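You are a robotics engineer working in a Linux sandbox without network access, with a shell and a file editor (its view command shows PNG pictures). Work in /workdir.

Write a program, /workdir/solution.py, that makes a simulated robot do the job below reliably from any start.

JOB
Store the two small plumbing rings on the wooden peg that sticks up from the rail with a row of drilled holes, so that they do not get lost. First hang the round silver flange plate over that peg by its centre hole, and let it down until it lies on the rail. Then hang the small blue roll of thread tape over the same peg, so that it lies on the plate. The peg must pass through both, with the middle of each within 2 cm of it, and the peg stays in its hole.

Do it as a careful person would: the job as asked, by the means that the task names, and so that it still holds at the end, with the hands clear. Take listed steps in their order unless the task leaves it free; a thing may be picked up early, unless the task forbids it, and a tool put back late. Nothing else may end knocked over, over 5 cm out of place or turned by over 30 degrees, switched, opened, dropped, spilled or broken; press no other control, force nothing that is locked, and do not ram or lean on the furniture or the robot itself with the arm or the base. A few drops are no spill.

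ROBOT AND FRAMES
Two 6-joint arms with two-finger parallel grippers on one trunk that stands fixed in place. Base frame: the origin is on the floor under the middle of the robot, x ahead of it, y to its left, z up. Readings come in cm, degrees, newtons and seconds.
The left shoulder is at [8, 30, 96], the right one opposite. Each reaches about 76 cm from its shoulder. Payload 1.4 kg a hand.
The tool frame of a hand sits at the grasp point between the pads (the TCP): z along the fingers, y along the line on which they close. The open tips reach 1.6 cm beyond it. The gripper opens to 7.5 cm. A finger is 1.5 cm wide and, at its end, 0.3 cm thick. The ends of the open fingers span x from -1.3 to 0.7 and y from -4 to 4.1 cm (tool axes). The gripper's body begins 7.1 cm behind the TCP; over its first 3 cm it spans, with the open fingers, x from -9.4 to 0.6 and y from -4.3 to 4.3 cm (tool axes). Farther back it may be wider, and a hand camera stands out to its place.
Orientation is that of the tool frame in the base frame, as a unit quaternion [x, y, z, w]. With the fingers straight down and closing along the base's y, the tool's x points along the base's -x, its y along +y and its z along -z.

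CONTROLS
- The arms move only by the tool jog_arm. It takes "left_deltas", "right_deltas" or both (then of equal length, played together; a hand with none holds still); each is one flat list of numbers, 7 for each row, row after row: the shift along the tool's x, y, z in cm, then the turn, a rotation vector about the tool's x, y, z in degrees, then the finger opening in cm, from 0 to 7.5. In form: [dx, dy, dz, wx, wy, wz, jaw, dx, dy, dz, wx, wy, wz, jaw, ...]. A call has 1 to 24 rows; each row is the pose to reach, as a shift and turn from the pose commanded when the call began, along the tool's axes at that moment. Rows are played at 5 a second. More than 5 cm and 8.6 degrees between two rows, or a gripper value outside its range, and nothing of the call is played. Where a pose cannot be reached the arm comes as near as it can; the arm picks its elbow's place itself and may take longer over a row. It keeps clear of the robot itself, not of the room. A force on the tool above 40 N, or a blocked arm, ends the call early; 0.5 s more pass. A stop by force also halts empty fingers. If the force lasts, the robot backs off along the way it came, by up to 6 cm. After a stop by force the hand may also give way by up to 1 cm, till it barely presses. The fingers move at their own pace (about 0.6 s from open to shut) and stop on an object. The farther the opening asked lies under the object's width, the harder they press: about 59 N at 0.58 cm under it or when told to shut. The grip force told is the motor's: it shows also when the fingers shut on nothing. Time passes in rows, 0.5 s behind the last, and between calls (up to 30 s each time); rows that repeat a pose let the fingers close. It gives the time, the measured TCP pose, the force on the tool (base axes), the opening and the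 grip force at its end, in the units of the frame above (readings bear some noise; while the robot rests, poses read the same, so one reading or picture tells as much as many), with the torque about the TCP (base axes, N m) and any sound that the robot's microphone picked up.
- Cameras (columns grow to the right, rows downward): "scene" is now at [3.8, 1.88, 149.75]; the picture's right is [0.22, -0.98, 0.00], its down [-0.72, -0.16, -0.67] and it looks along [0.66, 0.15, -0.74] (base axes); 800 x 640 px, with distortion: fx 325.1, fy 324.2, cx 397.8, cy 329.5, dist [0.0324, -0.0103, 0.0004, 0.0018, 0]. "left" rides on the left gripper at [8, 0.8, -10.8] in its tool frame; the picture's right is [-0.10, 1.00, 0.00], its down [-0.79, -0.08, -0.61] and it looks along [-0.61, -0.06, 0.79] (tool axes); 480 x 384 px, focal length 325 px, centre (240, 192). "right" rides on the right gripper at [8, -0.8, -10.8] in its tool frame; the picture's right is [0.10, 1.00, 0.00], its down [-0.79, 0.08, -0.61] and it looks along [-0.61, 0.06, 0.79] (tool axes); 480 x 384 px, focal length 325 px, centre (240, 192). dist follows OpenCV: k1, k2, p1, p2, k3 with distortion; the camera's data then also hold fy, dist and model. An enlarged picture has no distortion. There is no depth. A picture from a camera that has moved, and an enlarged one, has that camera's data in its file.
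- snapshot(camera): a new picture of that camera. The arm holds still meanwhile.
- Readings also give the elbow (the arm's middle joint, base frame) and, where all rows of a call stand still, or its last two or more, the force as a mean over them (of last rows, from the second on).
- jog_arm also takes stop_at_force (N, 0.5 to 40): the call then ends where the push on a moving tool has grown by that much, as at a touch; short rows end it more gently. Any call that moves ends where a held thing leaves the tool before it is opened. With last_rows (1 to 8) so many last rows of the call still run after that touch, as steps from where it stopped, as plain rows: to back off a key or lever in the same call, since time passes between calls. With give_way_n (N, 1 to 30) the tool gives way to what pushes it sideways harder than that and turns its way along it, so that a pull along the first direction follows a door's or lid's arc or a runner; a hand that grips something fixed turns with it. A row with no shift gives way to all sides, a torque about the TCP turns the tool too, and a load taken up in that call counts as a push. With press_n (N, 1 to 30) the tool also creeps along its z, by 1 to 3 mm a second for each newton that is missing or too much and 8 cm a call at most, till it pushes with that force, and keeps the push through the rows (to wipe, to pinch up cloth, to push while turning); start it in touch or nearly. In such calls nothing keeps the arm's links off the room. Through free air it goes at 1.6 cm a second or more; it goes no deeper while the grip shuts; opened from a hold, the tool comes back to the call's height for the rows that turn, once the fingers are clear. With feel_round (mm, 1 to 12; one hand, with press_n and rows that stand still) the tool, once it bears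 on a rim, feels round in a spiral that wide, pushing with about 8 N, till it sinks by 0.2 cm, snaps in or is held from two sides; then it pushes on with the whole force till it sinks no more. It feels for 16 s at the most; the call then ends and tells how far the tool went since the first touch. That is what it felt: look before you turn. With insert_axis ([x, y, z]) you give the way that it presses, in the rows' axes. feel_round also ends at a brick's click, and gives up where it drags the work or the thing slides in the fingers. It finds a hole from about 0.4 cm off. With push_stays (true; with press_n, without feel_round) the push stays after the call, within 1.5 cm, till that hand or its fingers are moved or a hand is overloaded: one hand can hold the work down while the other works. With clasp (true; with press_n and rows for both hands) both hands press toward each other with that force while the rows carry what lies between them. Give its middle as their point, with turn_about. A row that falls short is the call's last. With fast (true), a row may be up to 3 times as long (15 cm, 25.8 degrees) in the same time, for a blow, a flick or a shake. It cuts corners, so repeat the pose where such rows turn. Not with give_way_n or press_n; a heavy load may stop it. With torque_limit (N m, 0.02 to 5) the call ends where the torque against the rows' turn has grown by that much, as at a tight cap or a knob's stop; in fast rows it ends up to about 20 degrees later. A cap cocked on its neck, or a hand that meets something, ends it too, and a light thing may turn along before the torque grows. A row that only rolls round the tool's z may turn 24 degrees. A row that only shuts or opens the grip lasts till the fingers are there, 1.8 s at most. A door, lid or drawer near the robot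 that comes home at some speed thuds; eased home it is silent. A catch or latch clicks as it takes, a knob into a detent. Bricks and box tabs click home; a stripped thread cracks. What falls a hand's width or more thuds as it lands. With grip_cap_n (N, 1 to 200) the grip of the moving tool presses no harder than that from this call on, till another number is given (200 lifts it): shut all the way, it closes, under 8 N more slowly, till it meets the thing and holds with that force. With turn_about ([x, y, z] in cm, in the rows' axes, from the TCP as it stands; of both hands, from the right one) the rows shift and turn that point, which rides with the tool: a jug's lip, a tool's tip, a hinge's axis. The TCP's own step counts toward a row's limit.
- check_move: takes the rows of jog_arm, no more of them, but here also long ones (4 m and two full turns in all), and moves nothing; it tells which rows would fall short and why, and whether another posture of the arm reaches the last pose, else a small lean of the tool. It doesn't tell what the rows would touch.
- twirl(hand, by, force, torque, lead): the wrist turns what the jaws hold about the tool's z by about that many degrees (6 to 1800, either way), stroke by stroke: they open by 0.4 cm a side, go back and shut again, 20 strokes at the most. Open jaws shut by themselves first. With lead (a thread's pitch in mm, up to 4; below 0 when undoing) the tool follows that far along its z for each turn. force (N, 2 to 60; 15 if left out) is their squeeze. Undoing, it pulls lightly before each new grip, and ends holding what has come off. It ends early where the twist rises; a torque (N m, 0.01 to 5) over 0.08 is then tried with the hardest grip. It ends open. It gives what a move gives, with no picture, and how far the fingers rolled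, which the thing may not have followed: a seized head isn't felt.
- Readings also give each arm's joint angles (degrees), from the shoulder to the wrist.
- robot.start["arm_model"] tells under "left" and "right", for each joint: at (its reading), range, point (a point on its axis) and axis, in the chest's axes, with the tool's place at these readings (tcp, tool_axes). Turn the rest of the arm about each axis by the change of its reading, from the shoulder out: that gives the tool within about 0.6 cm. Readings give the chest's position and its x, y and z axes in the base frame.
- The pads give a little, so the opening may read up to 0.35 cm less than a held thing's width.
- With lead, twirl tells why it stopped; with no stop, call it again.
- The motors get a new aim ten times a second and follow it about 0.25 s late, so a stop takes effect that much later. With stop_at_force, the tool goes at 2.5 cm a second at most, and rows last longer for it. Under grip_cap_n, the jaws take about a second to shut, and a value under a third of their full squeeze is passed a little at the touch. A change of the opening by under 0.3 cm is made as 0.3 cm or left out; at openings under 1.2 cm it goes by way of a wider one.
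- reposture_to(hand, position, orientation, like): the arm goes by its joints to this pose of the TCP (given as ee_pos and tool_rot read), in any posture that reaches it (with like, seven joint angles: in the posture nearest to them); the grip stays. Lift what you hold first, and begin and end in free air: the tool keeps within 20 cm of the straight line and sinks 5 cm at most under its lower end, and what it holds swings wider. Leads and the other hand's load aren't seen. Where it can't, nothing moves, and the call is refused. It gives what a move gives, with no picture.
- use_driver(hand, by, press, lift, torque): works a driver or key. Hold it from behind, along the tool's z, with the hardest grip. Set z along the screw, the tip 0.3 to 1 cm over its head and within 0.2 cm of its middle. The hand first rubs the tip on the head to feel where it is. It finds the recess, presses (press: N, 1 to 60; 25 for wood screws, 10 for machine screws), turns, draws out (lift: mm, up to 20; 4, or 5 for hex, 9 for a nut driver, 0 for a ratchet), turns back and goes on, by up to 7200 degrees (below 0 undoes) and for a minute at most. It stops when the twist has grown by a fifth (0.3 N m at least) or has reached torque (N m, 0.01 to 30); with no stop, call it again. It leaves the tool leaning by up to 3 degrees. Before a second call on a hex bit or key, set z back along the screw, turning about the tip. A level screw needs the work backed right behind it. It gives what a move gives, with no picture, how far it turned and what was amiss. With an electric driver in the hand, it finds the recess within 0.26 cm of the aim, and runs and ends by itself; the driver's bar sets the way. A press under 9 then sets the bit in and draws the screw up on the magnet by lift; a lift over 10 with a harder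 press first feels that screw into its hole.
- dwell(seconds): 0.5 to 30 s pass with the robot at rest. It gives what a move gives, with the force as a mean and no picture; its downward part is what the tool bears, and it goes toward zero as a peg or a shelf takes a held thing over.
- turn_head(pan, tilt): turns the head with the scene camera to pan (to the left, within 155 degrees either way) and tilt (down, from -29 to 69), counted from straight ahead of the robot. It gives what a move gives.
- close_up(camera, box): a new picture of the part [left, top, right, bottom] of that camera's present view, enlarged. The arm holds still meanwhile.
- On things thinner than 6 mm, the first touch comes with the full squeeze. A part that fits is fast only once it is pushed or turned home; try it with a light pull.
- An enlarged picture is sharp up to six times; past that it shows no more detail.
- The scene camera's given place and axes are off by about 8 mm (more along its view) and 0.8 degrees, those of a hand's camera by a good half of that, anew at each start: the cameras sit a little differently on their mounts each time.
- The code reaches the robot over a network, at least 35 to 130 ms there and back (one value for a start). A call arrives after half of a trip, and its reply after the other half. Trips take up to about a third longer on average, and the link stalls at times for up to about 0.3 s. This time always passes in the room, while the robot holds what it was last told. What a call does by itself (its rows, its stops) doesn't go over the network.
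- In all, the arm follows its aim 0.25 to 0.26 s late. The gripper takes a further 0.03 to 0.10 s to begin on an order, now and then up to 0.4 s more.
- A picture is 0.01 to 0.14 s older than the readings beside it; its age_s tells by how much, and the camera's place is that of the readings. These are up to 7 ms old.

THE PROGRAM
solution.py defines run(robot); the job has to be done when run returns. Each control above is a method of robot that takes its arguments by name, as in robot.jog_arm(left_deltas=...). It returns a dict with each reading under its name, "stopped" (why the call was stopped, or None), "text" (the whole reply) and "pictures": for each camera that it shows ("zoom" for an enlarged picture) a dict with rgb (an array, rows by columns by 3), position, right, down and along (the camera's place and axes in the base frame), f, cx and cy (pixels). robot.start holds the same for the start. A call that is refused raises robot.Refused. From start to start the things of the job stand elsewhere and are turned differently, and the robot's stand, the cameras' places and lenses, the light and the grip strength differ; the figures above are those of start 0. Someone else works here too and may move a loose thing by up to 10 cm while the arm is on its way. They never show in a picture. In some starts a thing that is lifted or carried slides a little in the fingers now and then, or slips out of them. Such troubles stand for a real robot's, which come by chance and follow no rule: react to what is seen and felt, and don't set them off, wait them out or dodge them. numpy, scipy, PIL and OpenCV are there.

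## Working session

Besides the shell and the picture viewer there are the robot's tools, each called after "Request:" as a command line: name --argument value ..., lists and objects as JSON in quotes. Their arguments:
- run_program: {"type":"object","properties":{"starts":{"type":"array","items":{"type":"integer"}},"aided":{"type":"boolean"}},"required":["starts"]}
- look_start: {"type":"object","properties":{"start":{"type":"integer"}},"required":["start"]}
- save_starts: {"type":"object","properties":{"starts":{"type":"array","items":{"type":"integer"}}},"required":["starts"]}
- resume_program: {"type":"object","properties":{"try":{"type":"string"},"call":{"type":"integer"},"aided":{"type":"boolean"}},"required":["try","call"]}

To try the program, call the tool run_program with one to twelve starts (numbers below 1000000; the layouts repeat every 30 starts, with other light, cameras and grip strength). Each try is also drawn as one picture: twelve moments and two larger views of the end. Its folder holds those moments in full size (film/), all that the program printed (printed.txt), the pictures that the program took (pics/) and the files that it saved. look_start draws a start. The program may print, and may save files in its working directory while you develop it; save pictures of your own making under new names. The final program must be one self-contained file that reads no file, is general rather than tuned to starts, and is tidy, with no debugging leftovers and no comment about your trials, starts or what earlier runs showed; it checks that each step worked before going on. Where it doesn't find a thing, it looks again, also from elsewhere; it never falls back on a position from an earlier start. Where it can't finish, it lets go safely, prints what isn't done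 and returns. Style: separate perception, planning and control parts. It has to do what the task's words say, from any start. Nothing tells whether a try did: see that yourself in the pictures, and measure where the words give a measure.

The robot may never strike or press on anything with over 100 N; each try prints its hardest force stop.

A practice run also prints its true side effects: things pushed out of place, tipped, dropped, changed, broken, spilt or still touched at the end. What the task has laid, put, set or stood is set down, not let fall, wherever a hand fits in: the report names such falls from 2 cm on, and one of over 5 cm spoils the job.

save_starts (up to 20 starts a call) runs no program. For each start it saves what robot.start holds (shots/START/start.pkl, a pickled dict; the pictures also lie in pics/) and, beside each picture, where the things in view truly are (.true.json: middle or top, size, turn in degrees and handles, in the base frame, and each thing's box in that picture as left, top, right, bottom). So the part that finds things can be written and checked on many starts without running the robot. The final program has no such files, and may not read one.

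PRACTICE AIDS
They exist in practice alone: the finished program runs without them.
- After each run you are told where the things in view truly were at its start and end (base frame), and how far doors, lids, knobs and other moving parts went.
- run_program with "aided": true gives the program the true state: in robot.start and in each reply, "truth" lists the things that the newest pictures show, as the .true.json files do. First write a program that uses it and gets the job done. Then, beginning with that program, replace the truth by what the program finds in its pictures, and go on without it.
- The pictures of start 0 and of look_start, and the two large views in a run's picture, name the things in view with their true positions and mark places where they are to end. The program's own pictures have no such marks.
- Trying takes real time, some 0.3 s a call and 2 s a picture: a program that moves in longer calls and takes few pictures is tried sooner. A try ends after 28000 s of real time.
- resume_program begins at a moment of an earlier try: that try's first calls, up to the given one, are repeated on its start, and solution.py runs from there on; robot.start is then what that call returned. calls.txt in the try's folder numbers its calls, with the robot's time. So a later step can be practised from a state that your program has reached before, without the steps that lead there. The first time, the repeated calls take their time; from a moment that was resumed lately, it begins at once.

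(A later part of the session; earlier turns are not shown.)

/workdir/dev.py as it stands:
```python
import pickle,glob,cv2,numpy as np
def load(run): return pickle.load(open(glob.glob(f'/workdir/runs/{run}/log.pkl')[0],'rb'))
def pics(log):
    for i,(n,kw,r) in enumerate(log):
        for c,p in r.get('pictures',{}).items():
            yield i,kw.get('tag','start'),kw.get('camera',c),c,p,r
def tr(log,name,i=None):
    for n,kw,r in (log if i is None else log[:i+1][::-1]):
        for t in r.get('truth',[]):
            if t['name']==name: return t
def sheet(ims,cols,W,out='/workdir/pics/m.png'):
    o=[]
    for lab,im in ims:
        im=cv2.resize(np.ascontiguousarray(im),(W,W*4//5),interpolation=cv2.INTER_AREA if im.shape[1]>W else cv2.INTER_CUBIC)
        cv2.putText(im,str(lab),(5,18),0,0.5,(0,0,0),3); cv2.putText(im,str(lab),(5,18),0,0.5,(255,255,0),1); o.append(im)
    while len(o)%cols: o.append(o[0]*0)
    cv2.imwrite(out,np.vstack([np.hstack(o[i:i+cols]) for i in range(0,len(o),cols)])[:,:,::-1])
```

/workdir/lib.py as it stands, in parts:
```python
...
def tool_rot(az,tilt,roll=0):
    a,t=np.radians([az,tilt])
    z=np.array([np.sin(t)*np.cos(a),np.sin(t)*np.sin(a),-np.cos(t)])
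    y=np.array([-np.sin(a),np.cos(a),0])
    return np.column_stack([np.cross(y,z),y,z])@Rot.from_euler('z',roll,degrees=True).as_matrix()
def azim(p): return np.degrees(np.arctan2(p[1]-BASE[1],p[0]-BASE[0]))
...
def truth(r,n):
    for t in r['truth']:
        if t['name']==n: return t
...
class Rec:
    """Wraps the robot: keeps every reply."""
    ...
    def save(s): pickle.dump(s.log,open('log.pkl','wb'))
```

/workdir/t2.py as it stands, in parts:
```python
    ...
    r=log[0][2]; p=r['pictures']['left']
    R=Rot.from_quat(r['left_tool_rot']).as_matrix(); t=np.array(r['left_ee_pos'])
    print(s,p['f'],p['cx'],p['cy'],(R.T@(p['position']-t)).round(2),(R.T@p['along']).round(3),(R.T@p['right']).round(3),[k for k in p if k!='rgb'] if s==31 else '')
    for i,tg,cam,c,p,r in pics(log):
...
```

View /workdir/pics/m.png

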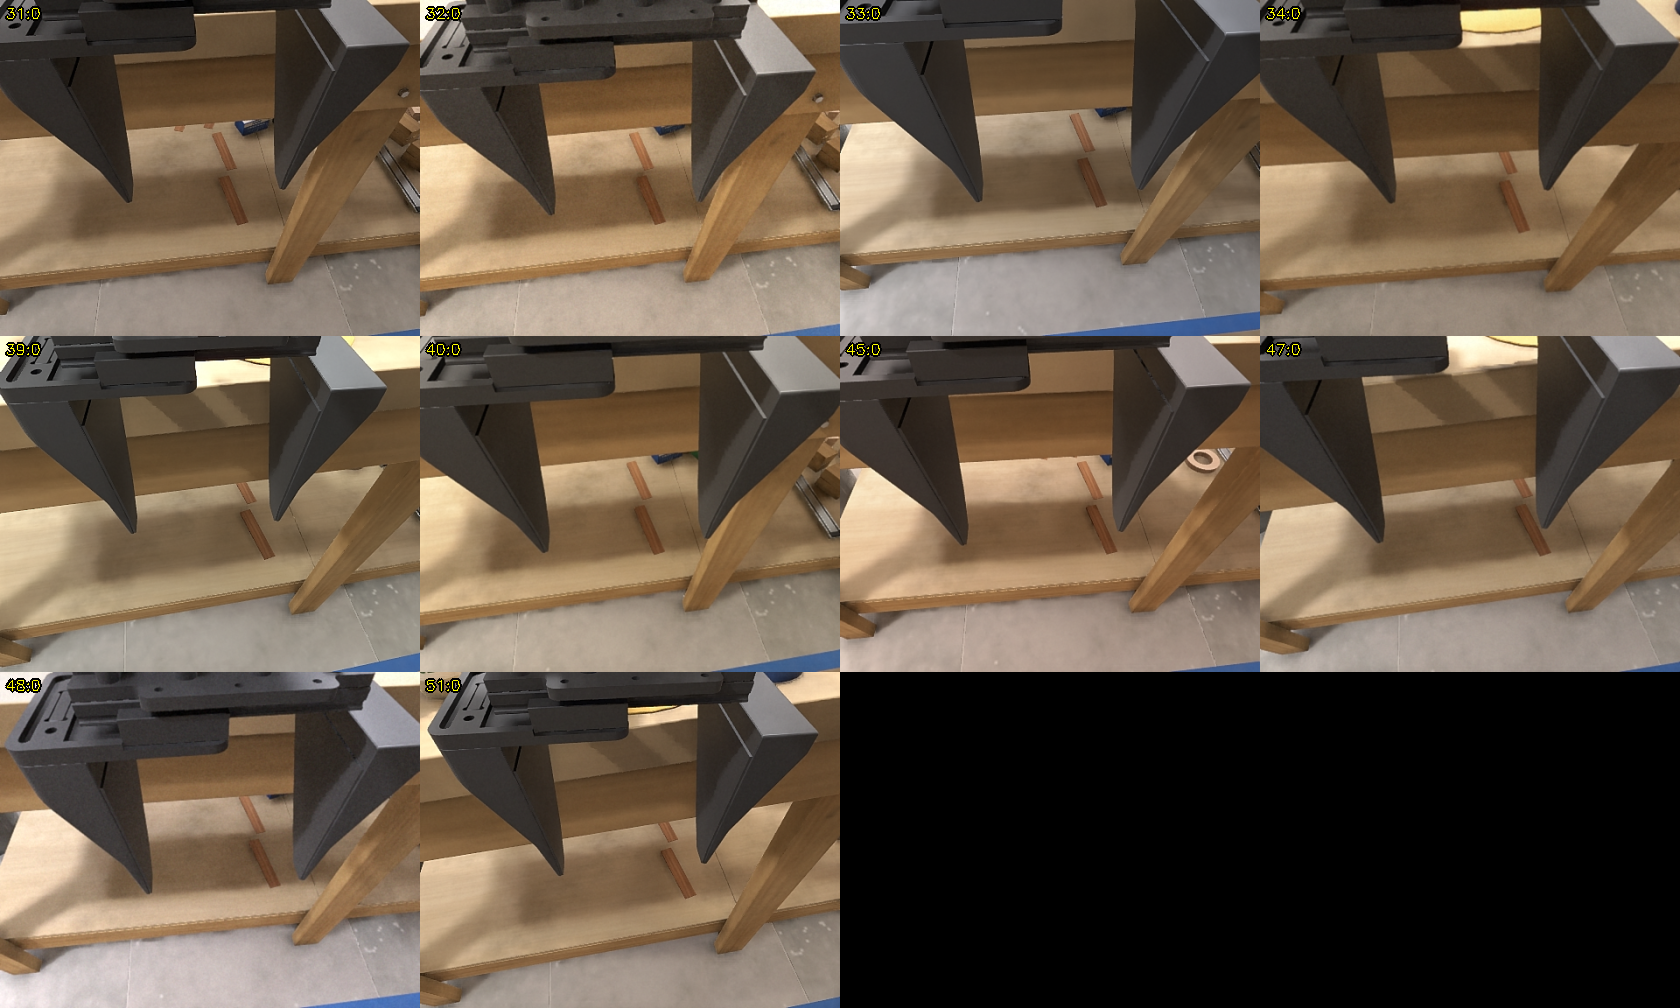

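```bash
cd /workdir; cat > t3.py <<'E'
from dev import *
ims=[]
for s,i in [(31,1),(33,1),(31,16),(33,16),(40,13),(48,16)]:
    log=load(f'010_start{s}')
    p=list(log[i][2]['pictures'].values())[0]
    ims.append((f'{s}:{i}',p['rgb'][::-1,::-1]))
sheet(ims,2,800)
log=load('010_start31')
print([(i,t,c) for i,t,cam,c,p,r in pics(log)])
print(log[0][2]['arm_model']['left']['range'])
print(tr(log,'pipe flange'),tr(log,'thread tape'))
E
python t3.py
```

```text
[(0, 'start', 'scene'), (0, 'start', 'right'), (0, 'start', 'left'), (1, 'fingers', 'zoom'), (3, 'fingers', 'scene'), (4, 'wide', 'zoom'), (5, 'flange_s', 'zoom'), (6, 'rail_s', 'zoom'), (10, 'flange', 'left'), (12, 'flange', 'left'), (13, 'flange', 'zoom'), (15, 'flange', 'left'), (16, 'flange', 'zoom'), (20, 'tape', 'left'), (22, 'tape', 'left'), (23, 'tape', 'zoom'), (27, 'peg', 'left'), (29, 'peg', 'left'), (30, 'peg', 'zoom'), (32, 'peg', 'left'), (33, 'peg', 'zoom')]
[[-148.0, 173.0], [-88.0, 118.0], [0.0, 0.0], [2.0, 175.0], [-88.0, 88.0], [2.0, 178.0], [-118.0, 118.0]]
{'name': 'pipe flange', 'centre': [60.0, 5.0, 90.5], 'size': [6.2, 6.2, 0.9], 'yaw': 0.0, 'tilt': 0, 'foot_top_z': [90.0, 90.9]} {'name': 'thread tape', 'centre': [57.2, 12.4, 90.7], 'size': [5.4, 5.4, 1.5], 'yaw': -89.0, 'tilt': 0, 'foot_top_z': [90.0, 91.5]}
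```

View /workdir/pics/m.png

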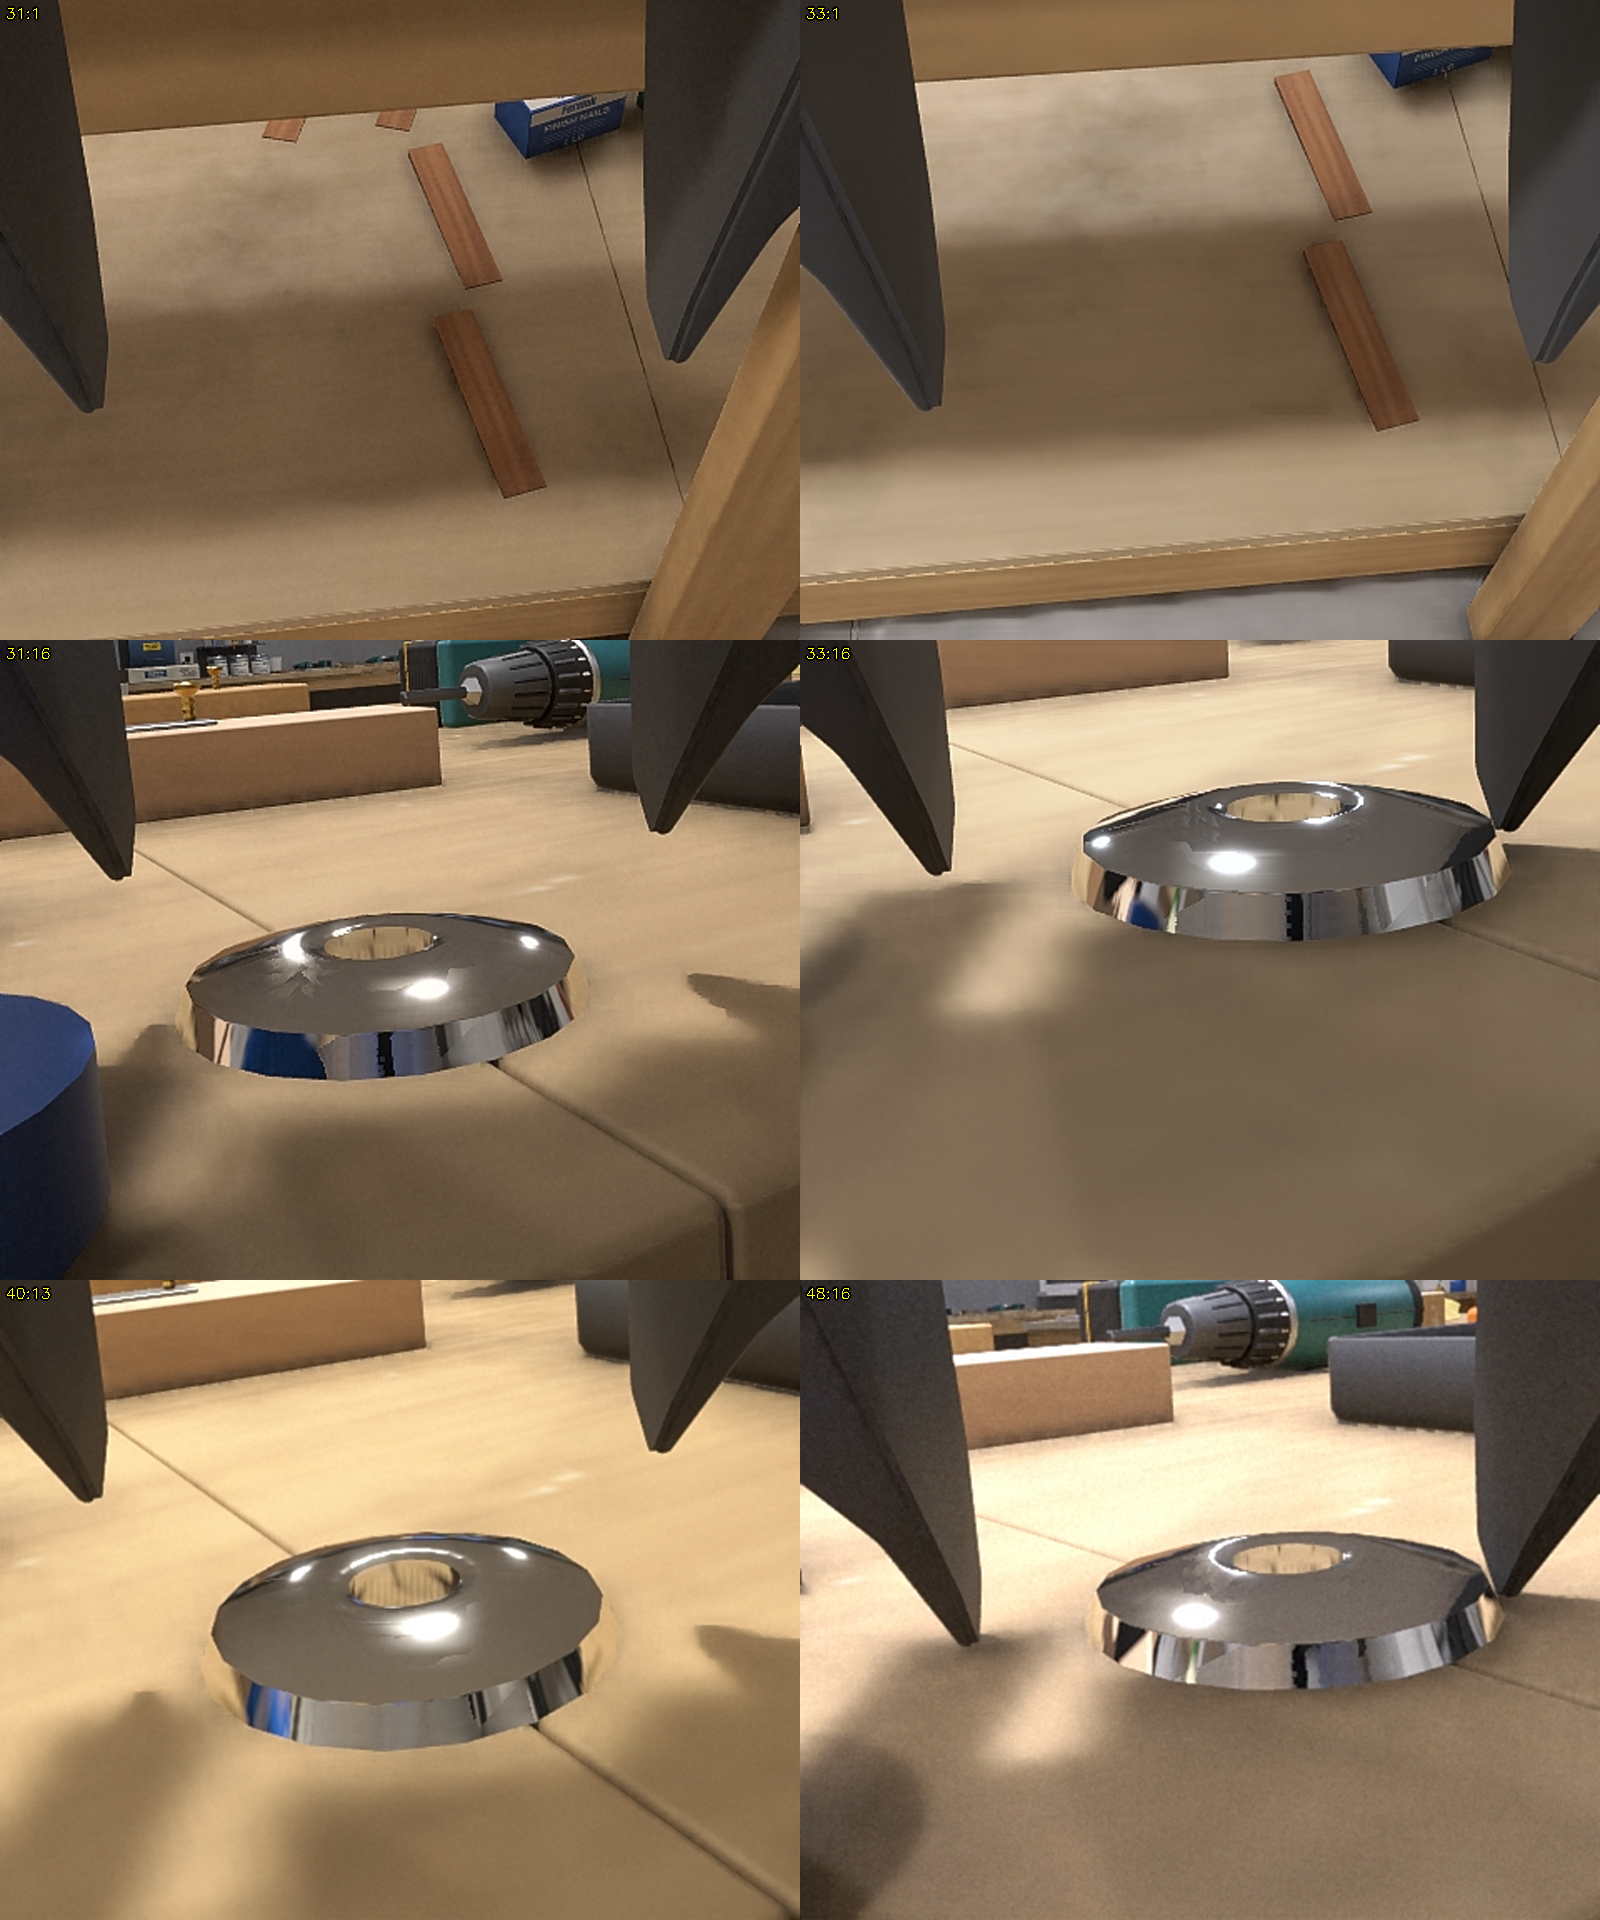

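```bash
mkdir -p /workdir/src; cd /workdir; cat > src/p1_geometry.py <<'E'
# --------------------------------------------------------------------------
# Geometry
# --------------------------------------------------------------------------

UP = np.array([0.0, 0.0, 1.0])


def unit(vectors):
    return vectors / np.maximum(np.linalg.norm(vectors, axis=-1, keepdims=True), 1e-9)


def turn(rotation_vector):
    """Rotation matrix of a rotation vector given in degrees."""
    return Rotation.from_rotvec(rotation_vector, degrees=True).as_matrix()


def turn_vector(matrix):
    return Rotation.from_matrix(matrix).as_rotvec(degrees=True)


def turn_onto(source, target):
    """The smallest rotation that takes one unit vector onto another."""
    axis = np.cross(source, target)
    return turn(unit(axis) * np.degrees(np.arctan2(np.linalg.norm(axis), source @ target)))


class Pose:
    """A frame: its origin, and its axes as the columns of a matrix."""

    def __init__(self, origin, axes=None):
        self.origin = np.array(origin, float)
        self.axes = np.eye(3) if axes is None else np.array(axes, float)

    def __matmul__(self, other):
        return Pose(self.place(other.origin), self.axes @ other.axes)

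    def place(self, points):
        return np.asarray(points) @ self.axes.T + self.origin

    def local(self, points):
        return (np.asarray(points) - self.origin) @ self.axes

    def inverse(self):
        return Pose(self.local(np.zeros(3)), self.axes.T)

    def shifted(self, shift):
        return Pose(self.origin + shift, self.axes)

    def moved(self, step):
        """The frame after a shift (cm) and a turn about its origin (degrees)."""
        return Pose(self.origin + step[:3], turn(step[3:]) @ self.axes)

    def step_to(self, other):
        return np.r_[other.origin - self.origin, turn_vector(other.axes @ self.axes.T)]

    @property
    def lean(self):
        """Angle between the frame's z axis and the vertical."""
        return np.degrees(np.arccos(np.clip(self.axes[2, 2], -1, 1)))
E
cat > src/p2_shapes.py <<'E'
# --------------------------------------------------------------------------
# Perception: shapes, each of which tells the edges that it shows to an eye
# --------------------------------------------------------------------------

def line_edge(start, end, spacing):
    start, end = np.array(start, float), np.array(end, float)
    count = max(2, round(np.linalg.norm(end - start) / spacing))
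    shares = (np.arange(count)[:, None] + 0.5) / count
    return start + shares * (end - start), np.tile(unit(end - start), (count, 1))


def circle_edge(centre, radius, count):
    angles = np.arange(count) * 2 * np.pi / count
    outward = np.column_stack([np.cos(angles), np.sin(angles), np.zeros(count)])
    return np.asarray(centre) + radius * outward, np.cross(UP, outward)


class Turned:
    """A convex body of revolution, given by (radius, height, sharp) corners from the bottom up."""

    def __init__(self, corners, spacing):
        self.corners = np.array([corner[:2] for corner in corners], float)
        self.sharp = [corner[2] for corner in corners]
        self.spacing = spacing
        self.radius, self.height = self.corners.max(axis=0)
        self.normals = unit(np.diff(self.corners, axis=0)[:, ::-1] * [1, -1])

    def edges(self, eye):
        return self._circles(eye) + self._flanks(eye)

    def _circles(self, eye):
        found = []
        for index, (radius, height) in enumerate(self.corners):
            count = max(20, round(2 * np.pi * radius / self.spacing))
            points, tangents = circle_edge(height * UP, radius, count)
            sight = unit(eye - points)
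            sight = np.column_stack([np.sum(sight * np.cross(tangents, UP), axis=1), sight[:, 2]])
            facing = sight @ self.normals[max(index - 1, 0):index + 1].T > 0
            shown = facing.any(axis=1) & (self.sharp[index] | ~facing.all(axis=1))
            found.append((points, tangents, shown))
        return found

    def _flanks(self, eye):
        found = []
        for low, high, normal in zip(self.corners, self.corners[1:], self.normals):
            if normal[0] < 0.05:
                continue
            cosine = (normal @ low - normal[1] * eye[2]) / (normal[0] * np.hypot(*eye[:2]) + 1e-9)
            for side in (-1, 1):
                angle = np.arctan2(eye[1], eye[0]) + side * np.arccos(np.clip(cosine, -1, 1))
                ends = [(r * np.cos(angle), r * np.sin(angle), z) for r, z in (low, high)]
                points, tangents = line_edge(*ends, self.spacing / 2)
                found.append((points, tangents, np.full(len(points), abs(cosine) < 1)))
        return found

    def corner_points(self):
        return np.vstack([circle_edge(z * UP, r, 16)[0] for r, z in self.corners])
E
cat > src/p3_fit.py <<'E'
# --------------------------------------------------------------------------
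# Perception: finding a shape in a picture by its edges
# --------------------------------------------------------------------------

class View:
    """An undistorted picture and the pose of its camera (x right, y down, z ahead)."""

    WEAK_EDGE = 0.02

    def __init__(self, picture, camera):
        self.rgb, self.camera = picture["rgb"], camera
        self.focal = picture["f"]
        self.centre = np.array([picture["cx"], picture["cy"]], float) - 0.5
        self.size = np.array(self.rgb.shape[1::-1])
        self.free = np.ones(self.rgb.shape[:2], np.uint8)
        self.gradient = self._gradient(self.rgb.astype(np.float32), 1.0)

    @staticmethod
    def _gradient(image, blur):
        image = cv2.GaussianBlur(image, (0, 0), blur)
        level = cv2.GaussianBlur(image.mean(axis=2), (0, 0), 3 * blur)[..., None] + 40
        return [cv2.Sobel(image, cv2.CV_32F, *order, scale=1 / 8) / level for order in ((1, 0), (0, 1))]

    def project(self, points):
        local = self.camera.local(points)
        return self.centre + self.focal * local[..., :2] / np.maximum(local[..., 2:], 0.1)

    def ray(self, pixels):
        """Directions through pixels, scaled to a depth of one."""
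        flat = (np.asarray(pixels) - self.centre) / self.focal
        return np.concatenate([flat, np.ones_like(flat[..., :1])], axis=-1) @ self.camera.axes.T

    def depth(self, points):
        return self.camera.local(points)[..., 2]

    def cover(self, points, margin=3):
        """Leave out the part of the picture that the hull of these points hides."""
        hull = cv2.convexHull(np.clip(self.project(points), -5000, 5000).round().astype(np.int32))
        cv2.fillConvexPoly(self.free, hull, 0)
        cv2.polylines(self.free, [hull], True, 0, 2 * margin)

    def shows(self, pixels):
        inside = np.all((pixels >= 2) & (pixels <= self.size - 3), axis=1)
        columns, rows = np.clip(pixels, 0, self.size - 1).round().astype(int).T
        return inside & (self.free[rows, columns] > 0)

    def trace(self, shape, pose):
        """The shape's edge points, with their pixels and their normals in the picture."""
        parts = shape.edges(pose.local(self.camera.origin))
        points, tangents, shown = (np.concatenate(column) for column in zip(*parts))
        points, tangents = pose.place(points[shown]), tangents[shown] @ pose.axes.T
        pixels = self.project(points)
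        normals = unit(self.project(points + 0.01 * tangents) - pixels)[:, ::-1] * [1, -1]
        return points, pixels, normals

    def edges_across(self, pixels, normals, reach):
        """Offsets and strengths (0 to 1) of the edges that lie across each normal."""
        steps = np.arange(-reach - 1, reach + 2, dtype=float)
        grid = (pixels[:, None] + steps[:, None] * normals[:, None]).astype(np.float32)
        gx, gy = (cv2.remap(g, grid, None, cv2.INTER_LINEAR) for g in self.gradient)
        nx, ny = normals[:, 0, None, None], normals[:, 1, None, None]
        across = np.linalg.norm(gx * nx + gy * ny, axis=2)
        along = np.linalg.norm(gy * nx - gx * ny, axis=2)[:, 1:-1]
        before, here, after = across[:, :-2], across[:, 1:-1], across[:, 2:]
        peak = (here >= before) & (here > after)
        offsets = steps[1:-1] + peak * 0.5 * (after - before) / np.maximum(2 * here - before - after, 1e-9)
        strength = np.maximum(here - along, 0) ** 2 * peak
        return offsets, strength / (strength + self.WEAK_EDGE ** 2)

    def direction_field(self, shrink):
        """A small picture of the edges, as doubled-angle vectors of saturated length."""
        small = cv2.resize(self.rgb.astype(np.float32), None, fx=1 / shrink, fy=1 / shrink,
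                           interpolation=cv2.INTER_AREA)
        gx, gy = self._gradient(small, 0.7)
        field = np.dstack([np.sum(gx * gx - gy * gy, axis=2), np.sum(2 * gx * gy, axis=2)])
        field /= np.linalg.norm(field, axis=2, keepdims=True) + (3 * self.WEAK_EDGE) ** 2
        field *= cv2.resize(self.free, field.shape[1::-1], interpolation=cv2.INTER_NEAREST)[..., None]
        return cv2.GaussianBlur(field, (0, 0), 0.7)


class Fit:
    """A pose of a shape, and the share of its edges that the pictures bear out."""

    def __init__(self, pose, support):
        self.pose, self.support = pose, support


def refine(shape, views, pose, expected, spread, blurs=(5, 3.5, 2.5, 1.7, 1.2, 0.9, 0.9)):
    """Pull a pose onto the pictures' edges; `spread` is how far it may lie from `expected`."""
    stiffness = np.diag(1.0 / np.asarray(spread, float) ** 2)
    support = 0.0
    for blur in blurs:
        slopes, offsets, strengths = [], [], []
        for view in views:
            points, pixels, normals = view.trace(shape, pose)
            seen = view.shows(pixels)
            if seen.sum() < 12:
                continue
            points, pixels, normals = points[seen], pixels[seen], normals[seen]
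            pull = np.column_stack([normals * view.focal, -np.sum(normals * (pixels - view.centre), axis=1)])
            pull = (pull / view.depth(points)[:, None]) @ view.camera.axes.T
            slopes.append(np.hstack([pull, np.radians(np.cross(points - pose.origin, pull))]))
            offset, strength = view.edges_across(pixels, normals, int(3 * blur) + 1)
            offsets.append(offset)
            strengths.append(strength)
        if not slopes:
            return Fit(pose, 0.0)
        slopes, offsets, strengths = np.vstack(slopes), np.vstack(offsets), np.vstack(strengths)
        step, away = np.zeros(6), expected.step_to(pose)
        for _ in range(5):
            match = strengths * np.exp(-0.5 * ((offsets - (slopes @ step)[:, None]) / blur) ** 2)
            mass = match.sum(axis=1)
            target = np.sum(match * offsets, axis=1) / (mass + 1e-9)
            weighted = slopes.T * (mass / (mass + 0.3) / (2 * blur) ** 2)
            step = np.linalg.solve(weighted @ slopes + stiffness, weighted @ target - stiffness @ away)
        pose, support = pose.moved(step), match.max(axis=1).mean()
    return Fit(pose, support)


def sweep(shape, view, guesses, reach, shrink, count):
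    """Slide each guess across the picture by up to `reach` cm; give the best placings."""
    field = view.direction_field(shrink)
    placings = []
    for guess in guesses:
        _, pixels, normals = view.trace(shape, guess)
        depth, anchor = view.depth(guess.origin), view.project(guess.origin)
        span = int(np.ceil(reach * view.focal / depth / shrink))
        cells = ((pixels + 0.5) / shrink - 0.5).round().astype(int)
        useful = np.all((cells > -span) & (cells < view.size / shrink + span), axis=1)
        if useful.sum() < 12:
            continue
        cells, normals = cells[useful], normals[useful]
        low, high = cells.min(axis=0), cells.max(axis=0) + 1
        stencil = np.zeros((*(high - low)[::-1], 2), np.float32)
        doubled = np.column_stack([normals[:, 0] ** 2 - normals[:, 1] ** 2, 2 * normals.prod(axis=1)])
        stencil[cells[:, 1] - low[1], cells[:, 0] - low[0]] = doubled
        window = cv2.warpAffine(field, np.float32([[1, 0, span - low[0]], [0, 1, span - low[1]]]),
                                tuple(int(n) for n in high - low + 2 * span), flags=cv2.INTER_NEAREST)
        scores = cv2.matchTemplate(window, stencil, cv2.TM_CCORR) / np.sum(stencil ** 2)
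        for _ in range(2):
            _, score, _, best = cv2.minMaxLoc(scores)
            cv2.circle(scores, best, 4, -1, -1)
            pixel = anchor + (np.array(best) - span) * shrink
            placings.append((score, Pose(view.camera.origin + depth * view.ray(pixel), guess.axes)))
    placings.sort(key=lambda placing: -placing[0])
    return [pose for _, pose in placings[:count]]
E
cat > src/p0_head.py <<'E'
import cv2
import numpy as np
from scipy.optimize import least_squares
from scipy.spatial.transform import Rotation
E
cat > build.py <<'E'
import glob,sys
out=sys.argv[1] if len(sys.argv)>1 else '/workdir/sol.py'
open(out,'w').write('\n\n'.join(open(f).read() for f in sorted(glob.glob('/workdir/src/p*.py'))))
E
python build.py; cat > devfit.py <<'E'
from sol import *
from dev import *
from scipy.sparse import lil_matrix
def campose(p): return Pose(p['position'],np.column_stack([p['right'],p['down'],p['along']]))
def ortho(P): return Pose(P.origin,Rotation.from_matrix(P.axes).as_matrix())
def toolpose(r,h='left'): return Pose(r[h+'_ee_pos'],Rotation.from_quat(r[h+'_tool_rot']).as_matrix())
def overlay(view,items,flip=True,k=2,crop=None):
    im=cv2.resize(view.rgb,None,fx=k,fy=k,interpolation=cv2.INTER_CUBIC)
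    im[cv2.resize(view.free,None,fx=k,fy=k,interpolation=cv2.INTER_NEAREST)==0,0]=90
    for j,(shape,pose) in enumerate(items):
        _,px,_=view.trace(shape,pose)
        for u in (px+.5)*k-.5: cv2.circle(im,tuple(int(x) for x in np.round(u*16).clip(-1e5,1e5)),20,[(0,255,0),(255,0,255),(0,255,255)][j%3],-1,cv2.LINE_AA,4)
    if crop is not None:
        u=view.project(crop[0])*k; w=crop[1]*view.focal/view.depth(crop[0])*k
        im=cv2.getRectSubPix(im,(int(2*w),int(1.6*w)),(float(u[0]),float(u[1])))
    return im[::-1,::-1] if flip else im
def bundle(make,x0,xs,obs,rounds=3,blur=1.5):
    """obs: list of [views,pose,expected,spread,arg]; make(x,arg)->shape"""
    x=np.array(x0,float)
    for it in range(rounds):
        H=np.diag(1/np.array(xs,float)**2); b=H@(np.array(x0)-x); sup=[]
        for o in obs:
            views,pose,exp,spread,arg=o
            sh=make(x,arg); f=refine(sh,views,pose,exp,spread,blurs=(2.5,1.7,1.2,1.2)); pose=o[1]=f.pose; sup.append(f.support)
            Js=[];ts=[];ws=[]
            for v in views:
                eye=pose.local(v.camera.origin)
                def allp(s): return np.concatenate([p[0] for p in s.edges(eye)])
                shown=np.concatenate([p[2] for p in sh.edges(eye)])
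                pts,px,n=v.trace(sh,pose); seen=v.shows(px)
                cols=[]
                for j in range(6):
                    d=np.zeros(6); d[j]=1e-3
                    cols.append(np.sum((v.project(pose.moved(d).place(allp(sh)[shown]))-px)*n,1)/1e-3)
                for j in range(len(x)):
                    d=np.zeros(len(x)); d[j]=1e-6
                    a=allp(make(x+d,arg))
                    cols.append(np.sum((v.project(pose.place(a[shown]))-px)*n,1)/1e-6 if len(a)==len(shown) else np.zeros(len(px)))
                off,st=v.edges_across(px,n,6); m=st*np.exp(-.5*(off/blur)**2); mass=m.sum(1)
                Js.append(np.array(cols).T[seen]); ts.append(((m*off).sum(1)/(mass+1e-9))[seen]); ws.append((mass/(mass+.3))[seen])
            J=np.vstack(Js);t=np.concatenate(ts);w=np.concatenate(ws)/4
            A=(J.T*w)@J; g=(J.T*w)@t; S=np.diag(1/np.array(spread,float)**2)
            A[:6,:6]+=S; g[:6]-=S@exp.step_to(pose)
            K=A[6:,:6]@np.linalg.inv(A[:6,:6]); H+=A[6:,6:]-K@A[:6,6:]; b+=g[6:]-K@g[:6]
        x=x+np.linalg.solve(H,b)
        print(it,'support',np.mean(sup).round(3),np.min(sup).round(3),x.round(3))
    print('sd',np.sqrt(np.diag(np.linalg.inv(H))).round(3))
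    return x
STARTS=[31,32,33,34,39,40,45,47,48,51]
E
cat > t4.py <<'E'
from devfit import *
import time
def mk(x,arg=None): return Turned([(.85,0,True),(3.08,0,True),(x[0],x[1],True),(x[2],x[3],False),(x[4],x[5],False),(x[6],x[7],True)],.2)
x0=[2.93,.5,2.0,.78,1.2,.9,.85,.9]
sh=mk(x0); obs=[]; ims=[]
for s in STARTS:
    log=load(f'010_start{s}'); F=np.array(tr(log,'pipe flange')['centre']); F[2]=90
    for i,t,cam,c,p,r in pics(log):
        if t=='flange' and c=='zoom':
            v=View(p,ortho(campose(p))); t0=time.time()
            ray=F-v.camera.origin
            G=[Pose(v.camera.origin+ray*k,turn(v.camera.axes[:,0]*a)) for k in np.exp(np.arange(-3,4)*.05) for a in (-8,-4,0,4,8)]
            fits=[refine(sh,[v],g,Pose(F),[3,3,3,6,6,1]) for g in sweep(sh,v,G,4,4,5)]
            f=max(fits,key=lambda f:f.support)
            print(s,i,[round(f.support,2) for f in fits],Pose(F).step_to(f.pose).round(2),round(time.time()-t0,2))
            obs.append([[v],f.pose,Pose(F),[3,3,3,6,6,1],None])
x=bundle(mk,x0,[.1,.1,.2,.1,.2,.1,.1,.1],obs,6)
sheet([(k,overlay(o[0][0],[(mk(x),o[1])],crop=(o[1].origin,4))) for k,o in enumerate(obs[:12])],3,560)
E
python t4.py
```

```text
31 13 [np.float64(0.58), np.float64(0.59), np.float64(0.59), np.float64(0.59), np.float64(0.59)] [ 0.55 -0.01 -0.2   0.16  1.1  -0.  ] 0.14
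31 16 [np.float64(0.6), np.float64(0.3), np.float64(0.6), np.float64(0.28), np.float64(0.3)] [ 0.59  0.02 -0.21  0.21  1.11 -0.  ] 0.15
32 13 [np.float64(0.53), np.float64(0.53), np.float64(0.51), np.float64(0.51), np.float64(0.51)] [ 1.02 -0.32 -0.41 -0.68  0.49  0.  ] 0.15
32 16 [np.float64(0.61), np.float64(0.61), np.float64(0.27), np.float64(0.27), np.float64(0.35)] [ 0.99 -0.28 -0.41 -0.59  0.69  0.  ] 0.14
33 13 [np.float64(0.34), np.float64(0.52), np.float64(0.53), np.float64(0.35), np.float64(0.35)] [-0.47 -1.23  1.84 -1.02 -3.12 -0.  ] 0.15
33 16 [np.float64(0.21), np.float64(0.21), np.float64(0.48), np.float64(0.19), np.float64(0.2)] [ 1.95 -4.09  1.44  6.67  1.08  0.  ] 0.15
34 13 [np.float64(0.38), np.float64(0.37), np.float64(0.2), np.float64(0.45), np.float64(0.54)] [ 0.33 -0.39  0.65 -0.09 -1.54  0.  ] 0.14
34 16 [np.float64(0.55), np.float64(0.41), np.float64(0.41), np.float64(0.22), np.float64(0.23)] [ 0.23 -0.32  0.68  0.02 -1.33 -0.  ] 0.15
39 13 [np.float64(0.55), np.float64(0.53), np.float64(0.48), np.float64(0.31), np.float64(0.53)] [ 0.95 -1.41  0.76 -3.09  0.36 -0.  ] 0.15
39 16 [np.float64(0.54), np.float64(0.54), np.float64(0.38), np.float64(0.54), np.float64(0.2)] [ 1.02 -1.39  0.77 -3.25  0.29  0.  ] 0.14
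40 13 [np.float64(0.5), np.float64(0.54), np.float64(0.54), np.float64(0.54), np.float64(0.51)] [-0.23  0.01  0.05 -1.83 -0.32  0.  ] 0.15
40 16 [np.float64(0.27), np.float64(0.26), np.float64(0.28), np.float64(0.31), np.float64(0.28)] [-1.07  1.25  3.73  4.6   8.76 -0.01] 0.15
45 13 [np.float64(0.34), np.float64(0.46), np.float64(0.48), np.float64(0.48), np.float64(0.47)] [ 0.36 -0.16  0.41  0.04  0.17 -0.  ] 0.15
45 16 [np.float64(0.42), np.float64(0.41), np.float64(0.49), np.float64(0.41), np.float64(0.37)] [ 0.46 -0.19  0.51  0.21 -1.23  0.  ] 0.15
47 13 [np.float64(0.38), np.float64(0.32), np.float64(0.49), np.float64(0.49), np.float64(0.32)] [-0.57 -0.16  1.47 -3.28 -0.41 -0.  ] 0.15
47 16 [np.float64(0.51), np.float64(0.39), np.float64(0.51), np.float64(0.39), np.float64(0.51)] [-0.69 -0.03  1.52 -3.96 -1.08 -0.  ] 0.15
48 13 [np.float64(0.5), np.float64(0.5), np.float64(0.5), np.float64(0.28), np.float64(0.34)] [-0.05 -1.8  -0.07 -0.79 -2.57 -0.  ] 0.15
48 16 [np.float64(0.55), np.float64(0.55), np.float64(0.39), np.float64(0.55), np.float64(0.37)] [-0.31 -1.68  0.07 -1.61 -1.3  -0.  ] 0.15
51 13 [np.float64(0.2), np.float64(0.19), np.float64(0.21), np.float64(0.21), np.float64(0.2)] [ 0.1   0.35  3.31 -0.16  2.23  0.  ] 0.15
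51 16 [np.float64(0.28), np.float64(0.3), np.float64(0.34), np.float64(0.27), np.float64(0.27)] [ 2.26 -0.61  3.74 -1.71 -1.45  0.  ] 0.15
0 support 0.567 0.249 [2.913 0.523 2.066 0.767 1.238 0.891 0.856 0.893]
1 support 0.628 0.237 [2.91  0.526 2.066 0.762 1.24  0.878 0.858 0.873]
2 support 0.651 0.25 [2.907 0.526 2.075 0.753 1.215 0.873 0.859 0.857]
3 support 0.665 0.253 [2.905 0.524 2.073 0.748 1.218 0.864 0.86  0.849]
4 support 0.665 0.214 [2.904 0.523 2.068 0.748 1.207 0.863 0.862 0.846]
5 support 0.667 0.226 [2.903 0.522 2.072 0.746 1.184 0.859 0.862 0.844]
sd [0.005 0.005 0.082 0.019 0.179 0.024 0.006 0.006]
```

View /workdir/pics/m.png

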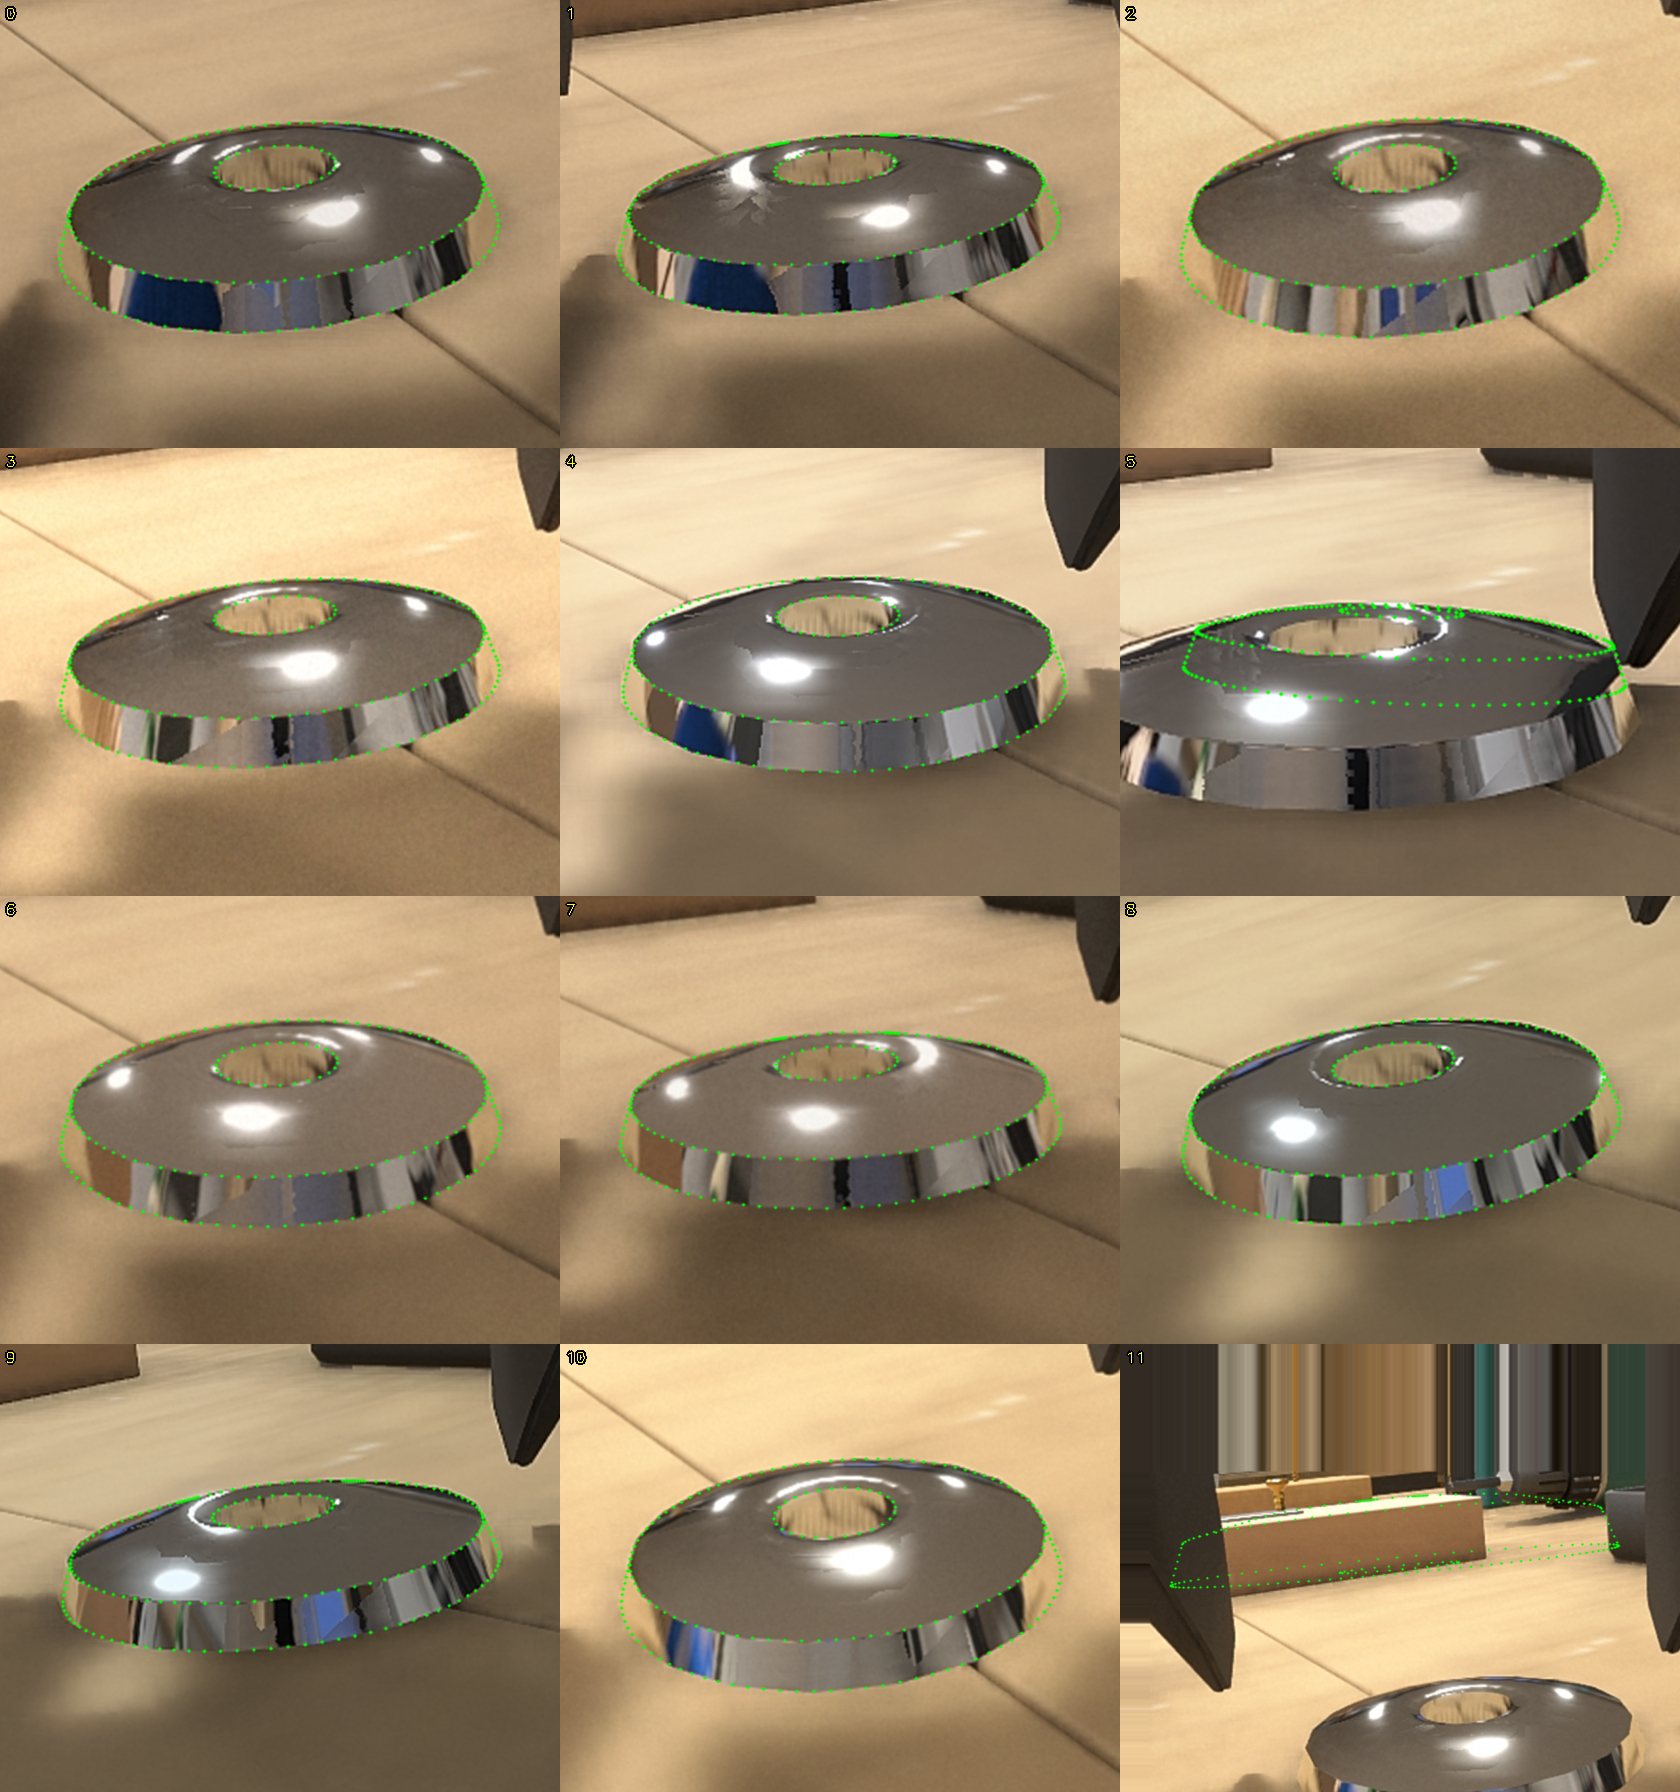

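```bash
cd /workdir; cat > src/p6_arm.py <<'E'
# --------------------------------------------------------------------------
# Control: the arm
# --------------------------------------------------------------------------

class Kinematics:
    """The arm's six moving joints, from the model that the robot tells."""

    ELBOW = 2

    def __init__(self, start, hand):
        model, chest = start["arm_model"][hand], Pose(start["chest position"], np.transpose(start["chest axes"]))
        limits = np.array(model["range"], float)
        self.moving = limits[:, 1] > limits[:, 0]
        self.limits = limits[self.moving]
        self.rest = np.array(model["at"], float)[self.moving]
        self.points = chest.place(np.array(model["point"])[self.moving])
        self.axes = unit(np.array(model["axis"])[self.moving]) @ chest.axes.T
        self.tool = chest @ Pose(model["tcp"], Rotation.from_matrix(np.transpose(model["tool_axes"])).as_matrix())
        self.shoulder = self.points[0]

    def forward(self, angles):
        """The tool's pose, and its step for one degree of each joint."""
        link, lines = Pose(np.zeros(3)), []
        for point, axis, angle in zip(self.points, self.axes, angles - self.rest):
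            lines.append((link.place(point), link.axes @ axis))
            rotation = turn(axis * angle)
            link = link @ Pose(point - rotation @ point, rotation)
        tool = link @ self.tool
        columns = [np.r_[np.radians(np.cross(axis, tool.origin - point)), axis] for point, axis in lines]
        return tool, np.column_stack(columns)

    def solve(self, pose):
        """Joint angles for a pose, or None if it is out of reach."""
        angles = self.rest.copy()
        for _ in range(40):
            tool, jacobian = self.forward(angles)
            step = tool.step_to(pose)
            if np.abs(step).max() < 0.01:
                return angles
            change = np.linalg.solve(jacobian.T @ jacobian + 1e-5 * np.eye(6), jacobian.T @ step)
            angles = np.clip(angles + change / max(1, np.abs(change).max() / 15), *self.limits.T)
            angles[self.ELBOW] = max(angles[self.ELBOW], 18)
        return None


class Arm:
    """Moves the tool to read poses.  Each soft joint lags its command by its friction, one way
    or the other; these two lags are learnt from the readings and added to the commands."""

    OPEN = 7.5

    def __init__(self, robot, hand):
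        self.robot, self.hand = robot, hand
        self.kinematics = Kinematics(robot.start, hand)
        self.reply = robot.start
        self.command = self.pose
        self.jaw = self.OPEN
        self.lag = {-1: np.zeros(6), 1: np.zeros(6)}
        self.way = np.zeros(6)

    def reading(self, name):
        return self.reply[f"{self.hand}_{name}"]

    @property
    def pose(self):
        return Pose(self.reading("ee_pos"), Rotation.from_quat(self.reading("tool_rot")).as_matrix())

    @property
    def angles(self):
        return np.array(self.reading("joint angles"))[self.kinematics.moving]

    def play(self, commands, **options):
        rows = []
        for command in commands:
            relative = self.command.inverse() @ command
            rows += [*relative.origin, *turn_vector(relative.axes), self.jaw]
        self.reply = self.robot.jog_arm(**{f"{self.hand}_deltas": [float(value) for value in rows]}, **options)
        self.command = self.pose if self.reply["stopped"] else commands[-1]

    def move(self, target, pace=3.0, learn=True):
        before, angles = self.pose, self.angles
        jacobian = self.kinematics.forward(angles)[1]
        lag = np.linalg.solve(jacobian, before.step_to(self.command))
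        change = np.linalg.solve(jacobian, before.step_to(target))
        if np.abs(change).max() > 4:
            change = self.kinematics.solve(target) - self.kinematics.solve(before)
        lag = np.where(change > 0.02, self.lag[1], np.where(change < -0.02, self.lag[-1], lag - change))
        first = before.moved(jacobian @ lag)
        last = target.moved(self.kinematics.forward(angles + change)[1] @ lag)
        step = first.step_to(last)
        count = int(np.ceil(max(np.linalg.norm(step[:3]) / pace, np.linalg.norm(step[3:]) / 6, 1)))
        self.play([first.moved(step * row / count) for row in range(count + 1)])
        if learn and not self.reply["stopped"]:
            self._learn(before, angles)

    def _learn(self, before, angles):
        jacobian = self.kinematics.forward(self.angles)[1]
        lag = np.linalg.solve(jacobian, self.pose.step_to(self.command))
        change = self.angles - angles
        if np.abs(change).max() < 4:
            change = np.linalg.solve(jacobian, before.step_to(self.pose))
        for joint in range(6):
            way = 1 if change[joint] > 0.03 else -1 if change[joint] < -0.03 else 0
            if way:
                if way == self.way[joint]:
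                    self.lag[-way][joint] += lag[joint] - self.lag[way][joint]
                self.lag[way][joint], self.way[joint] = lag[joint], way
        self.lag = {-1: np.minimum(self.lag[-1], lag), 1: np.maximum(self.lag[1], lag)}
E
python build.py
cat > solution.py <<'E'
import sys; sys.path.insert(0,'/workdir')
from lib import Rec,tool_rot,azim,truth
from sol import *
def run(robot):
    robot=Rec(robot)
    try: go(robot)
    finally: robot.save()
def go(robot):
    s=robot.start; A=Arm(robot,'left'); out=open('dbg.txt','w')
    P=np.array(truth(s,'joining peg')['centre'])
    for jaw in (7.5,5.5,3,7.5):
        A.jaw=jaw; A.play([A.command]*4)
        robot.tag='fingers'
        robot.close_up(camera='left',box=[80,64,400,320])
    def mv(T,**kw):
        A.move(T,**kw); print(T.origin.round(2),'err',T.step_to(A.pose).round(2),'lo',A.lag[-1].round(2),'hi',A.lag[1].round(2),A.angles,A.reply['stopped'] or '',file=out)
    mv(A.pose.shifted([0,0,12]))
    R=tool_rot(azim(P),55 if P[0]>67 else 47)
    T=Pose(P+[-1,0,7],R)
    mv(T.shifted([-6,0,1])); mv(T.shifted([0,0,-1.5])); mv(T)
    rng=np.random.default_rng(0)
    for k in range(12):
        U=T.moved(rng.normal(size=6)*[.25,.25,.25,.5,.5,.5])
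        print(file=out)
        for j in range(3): mv(U)
    out.close()
E
```

```text
(no output)
```

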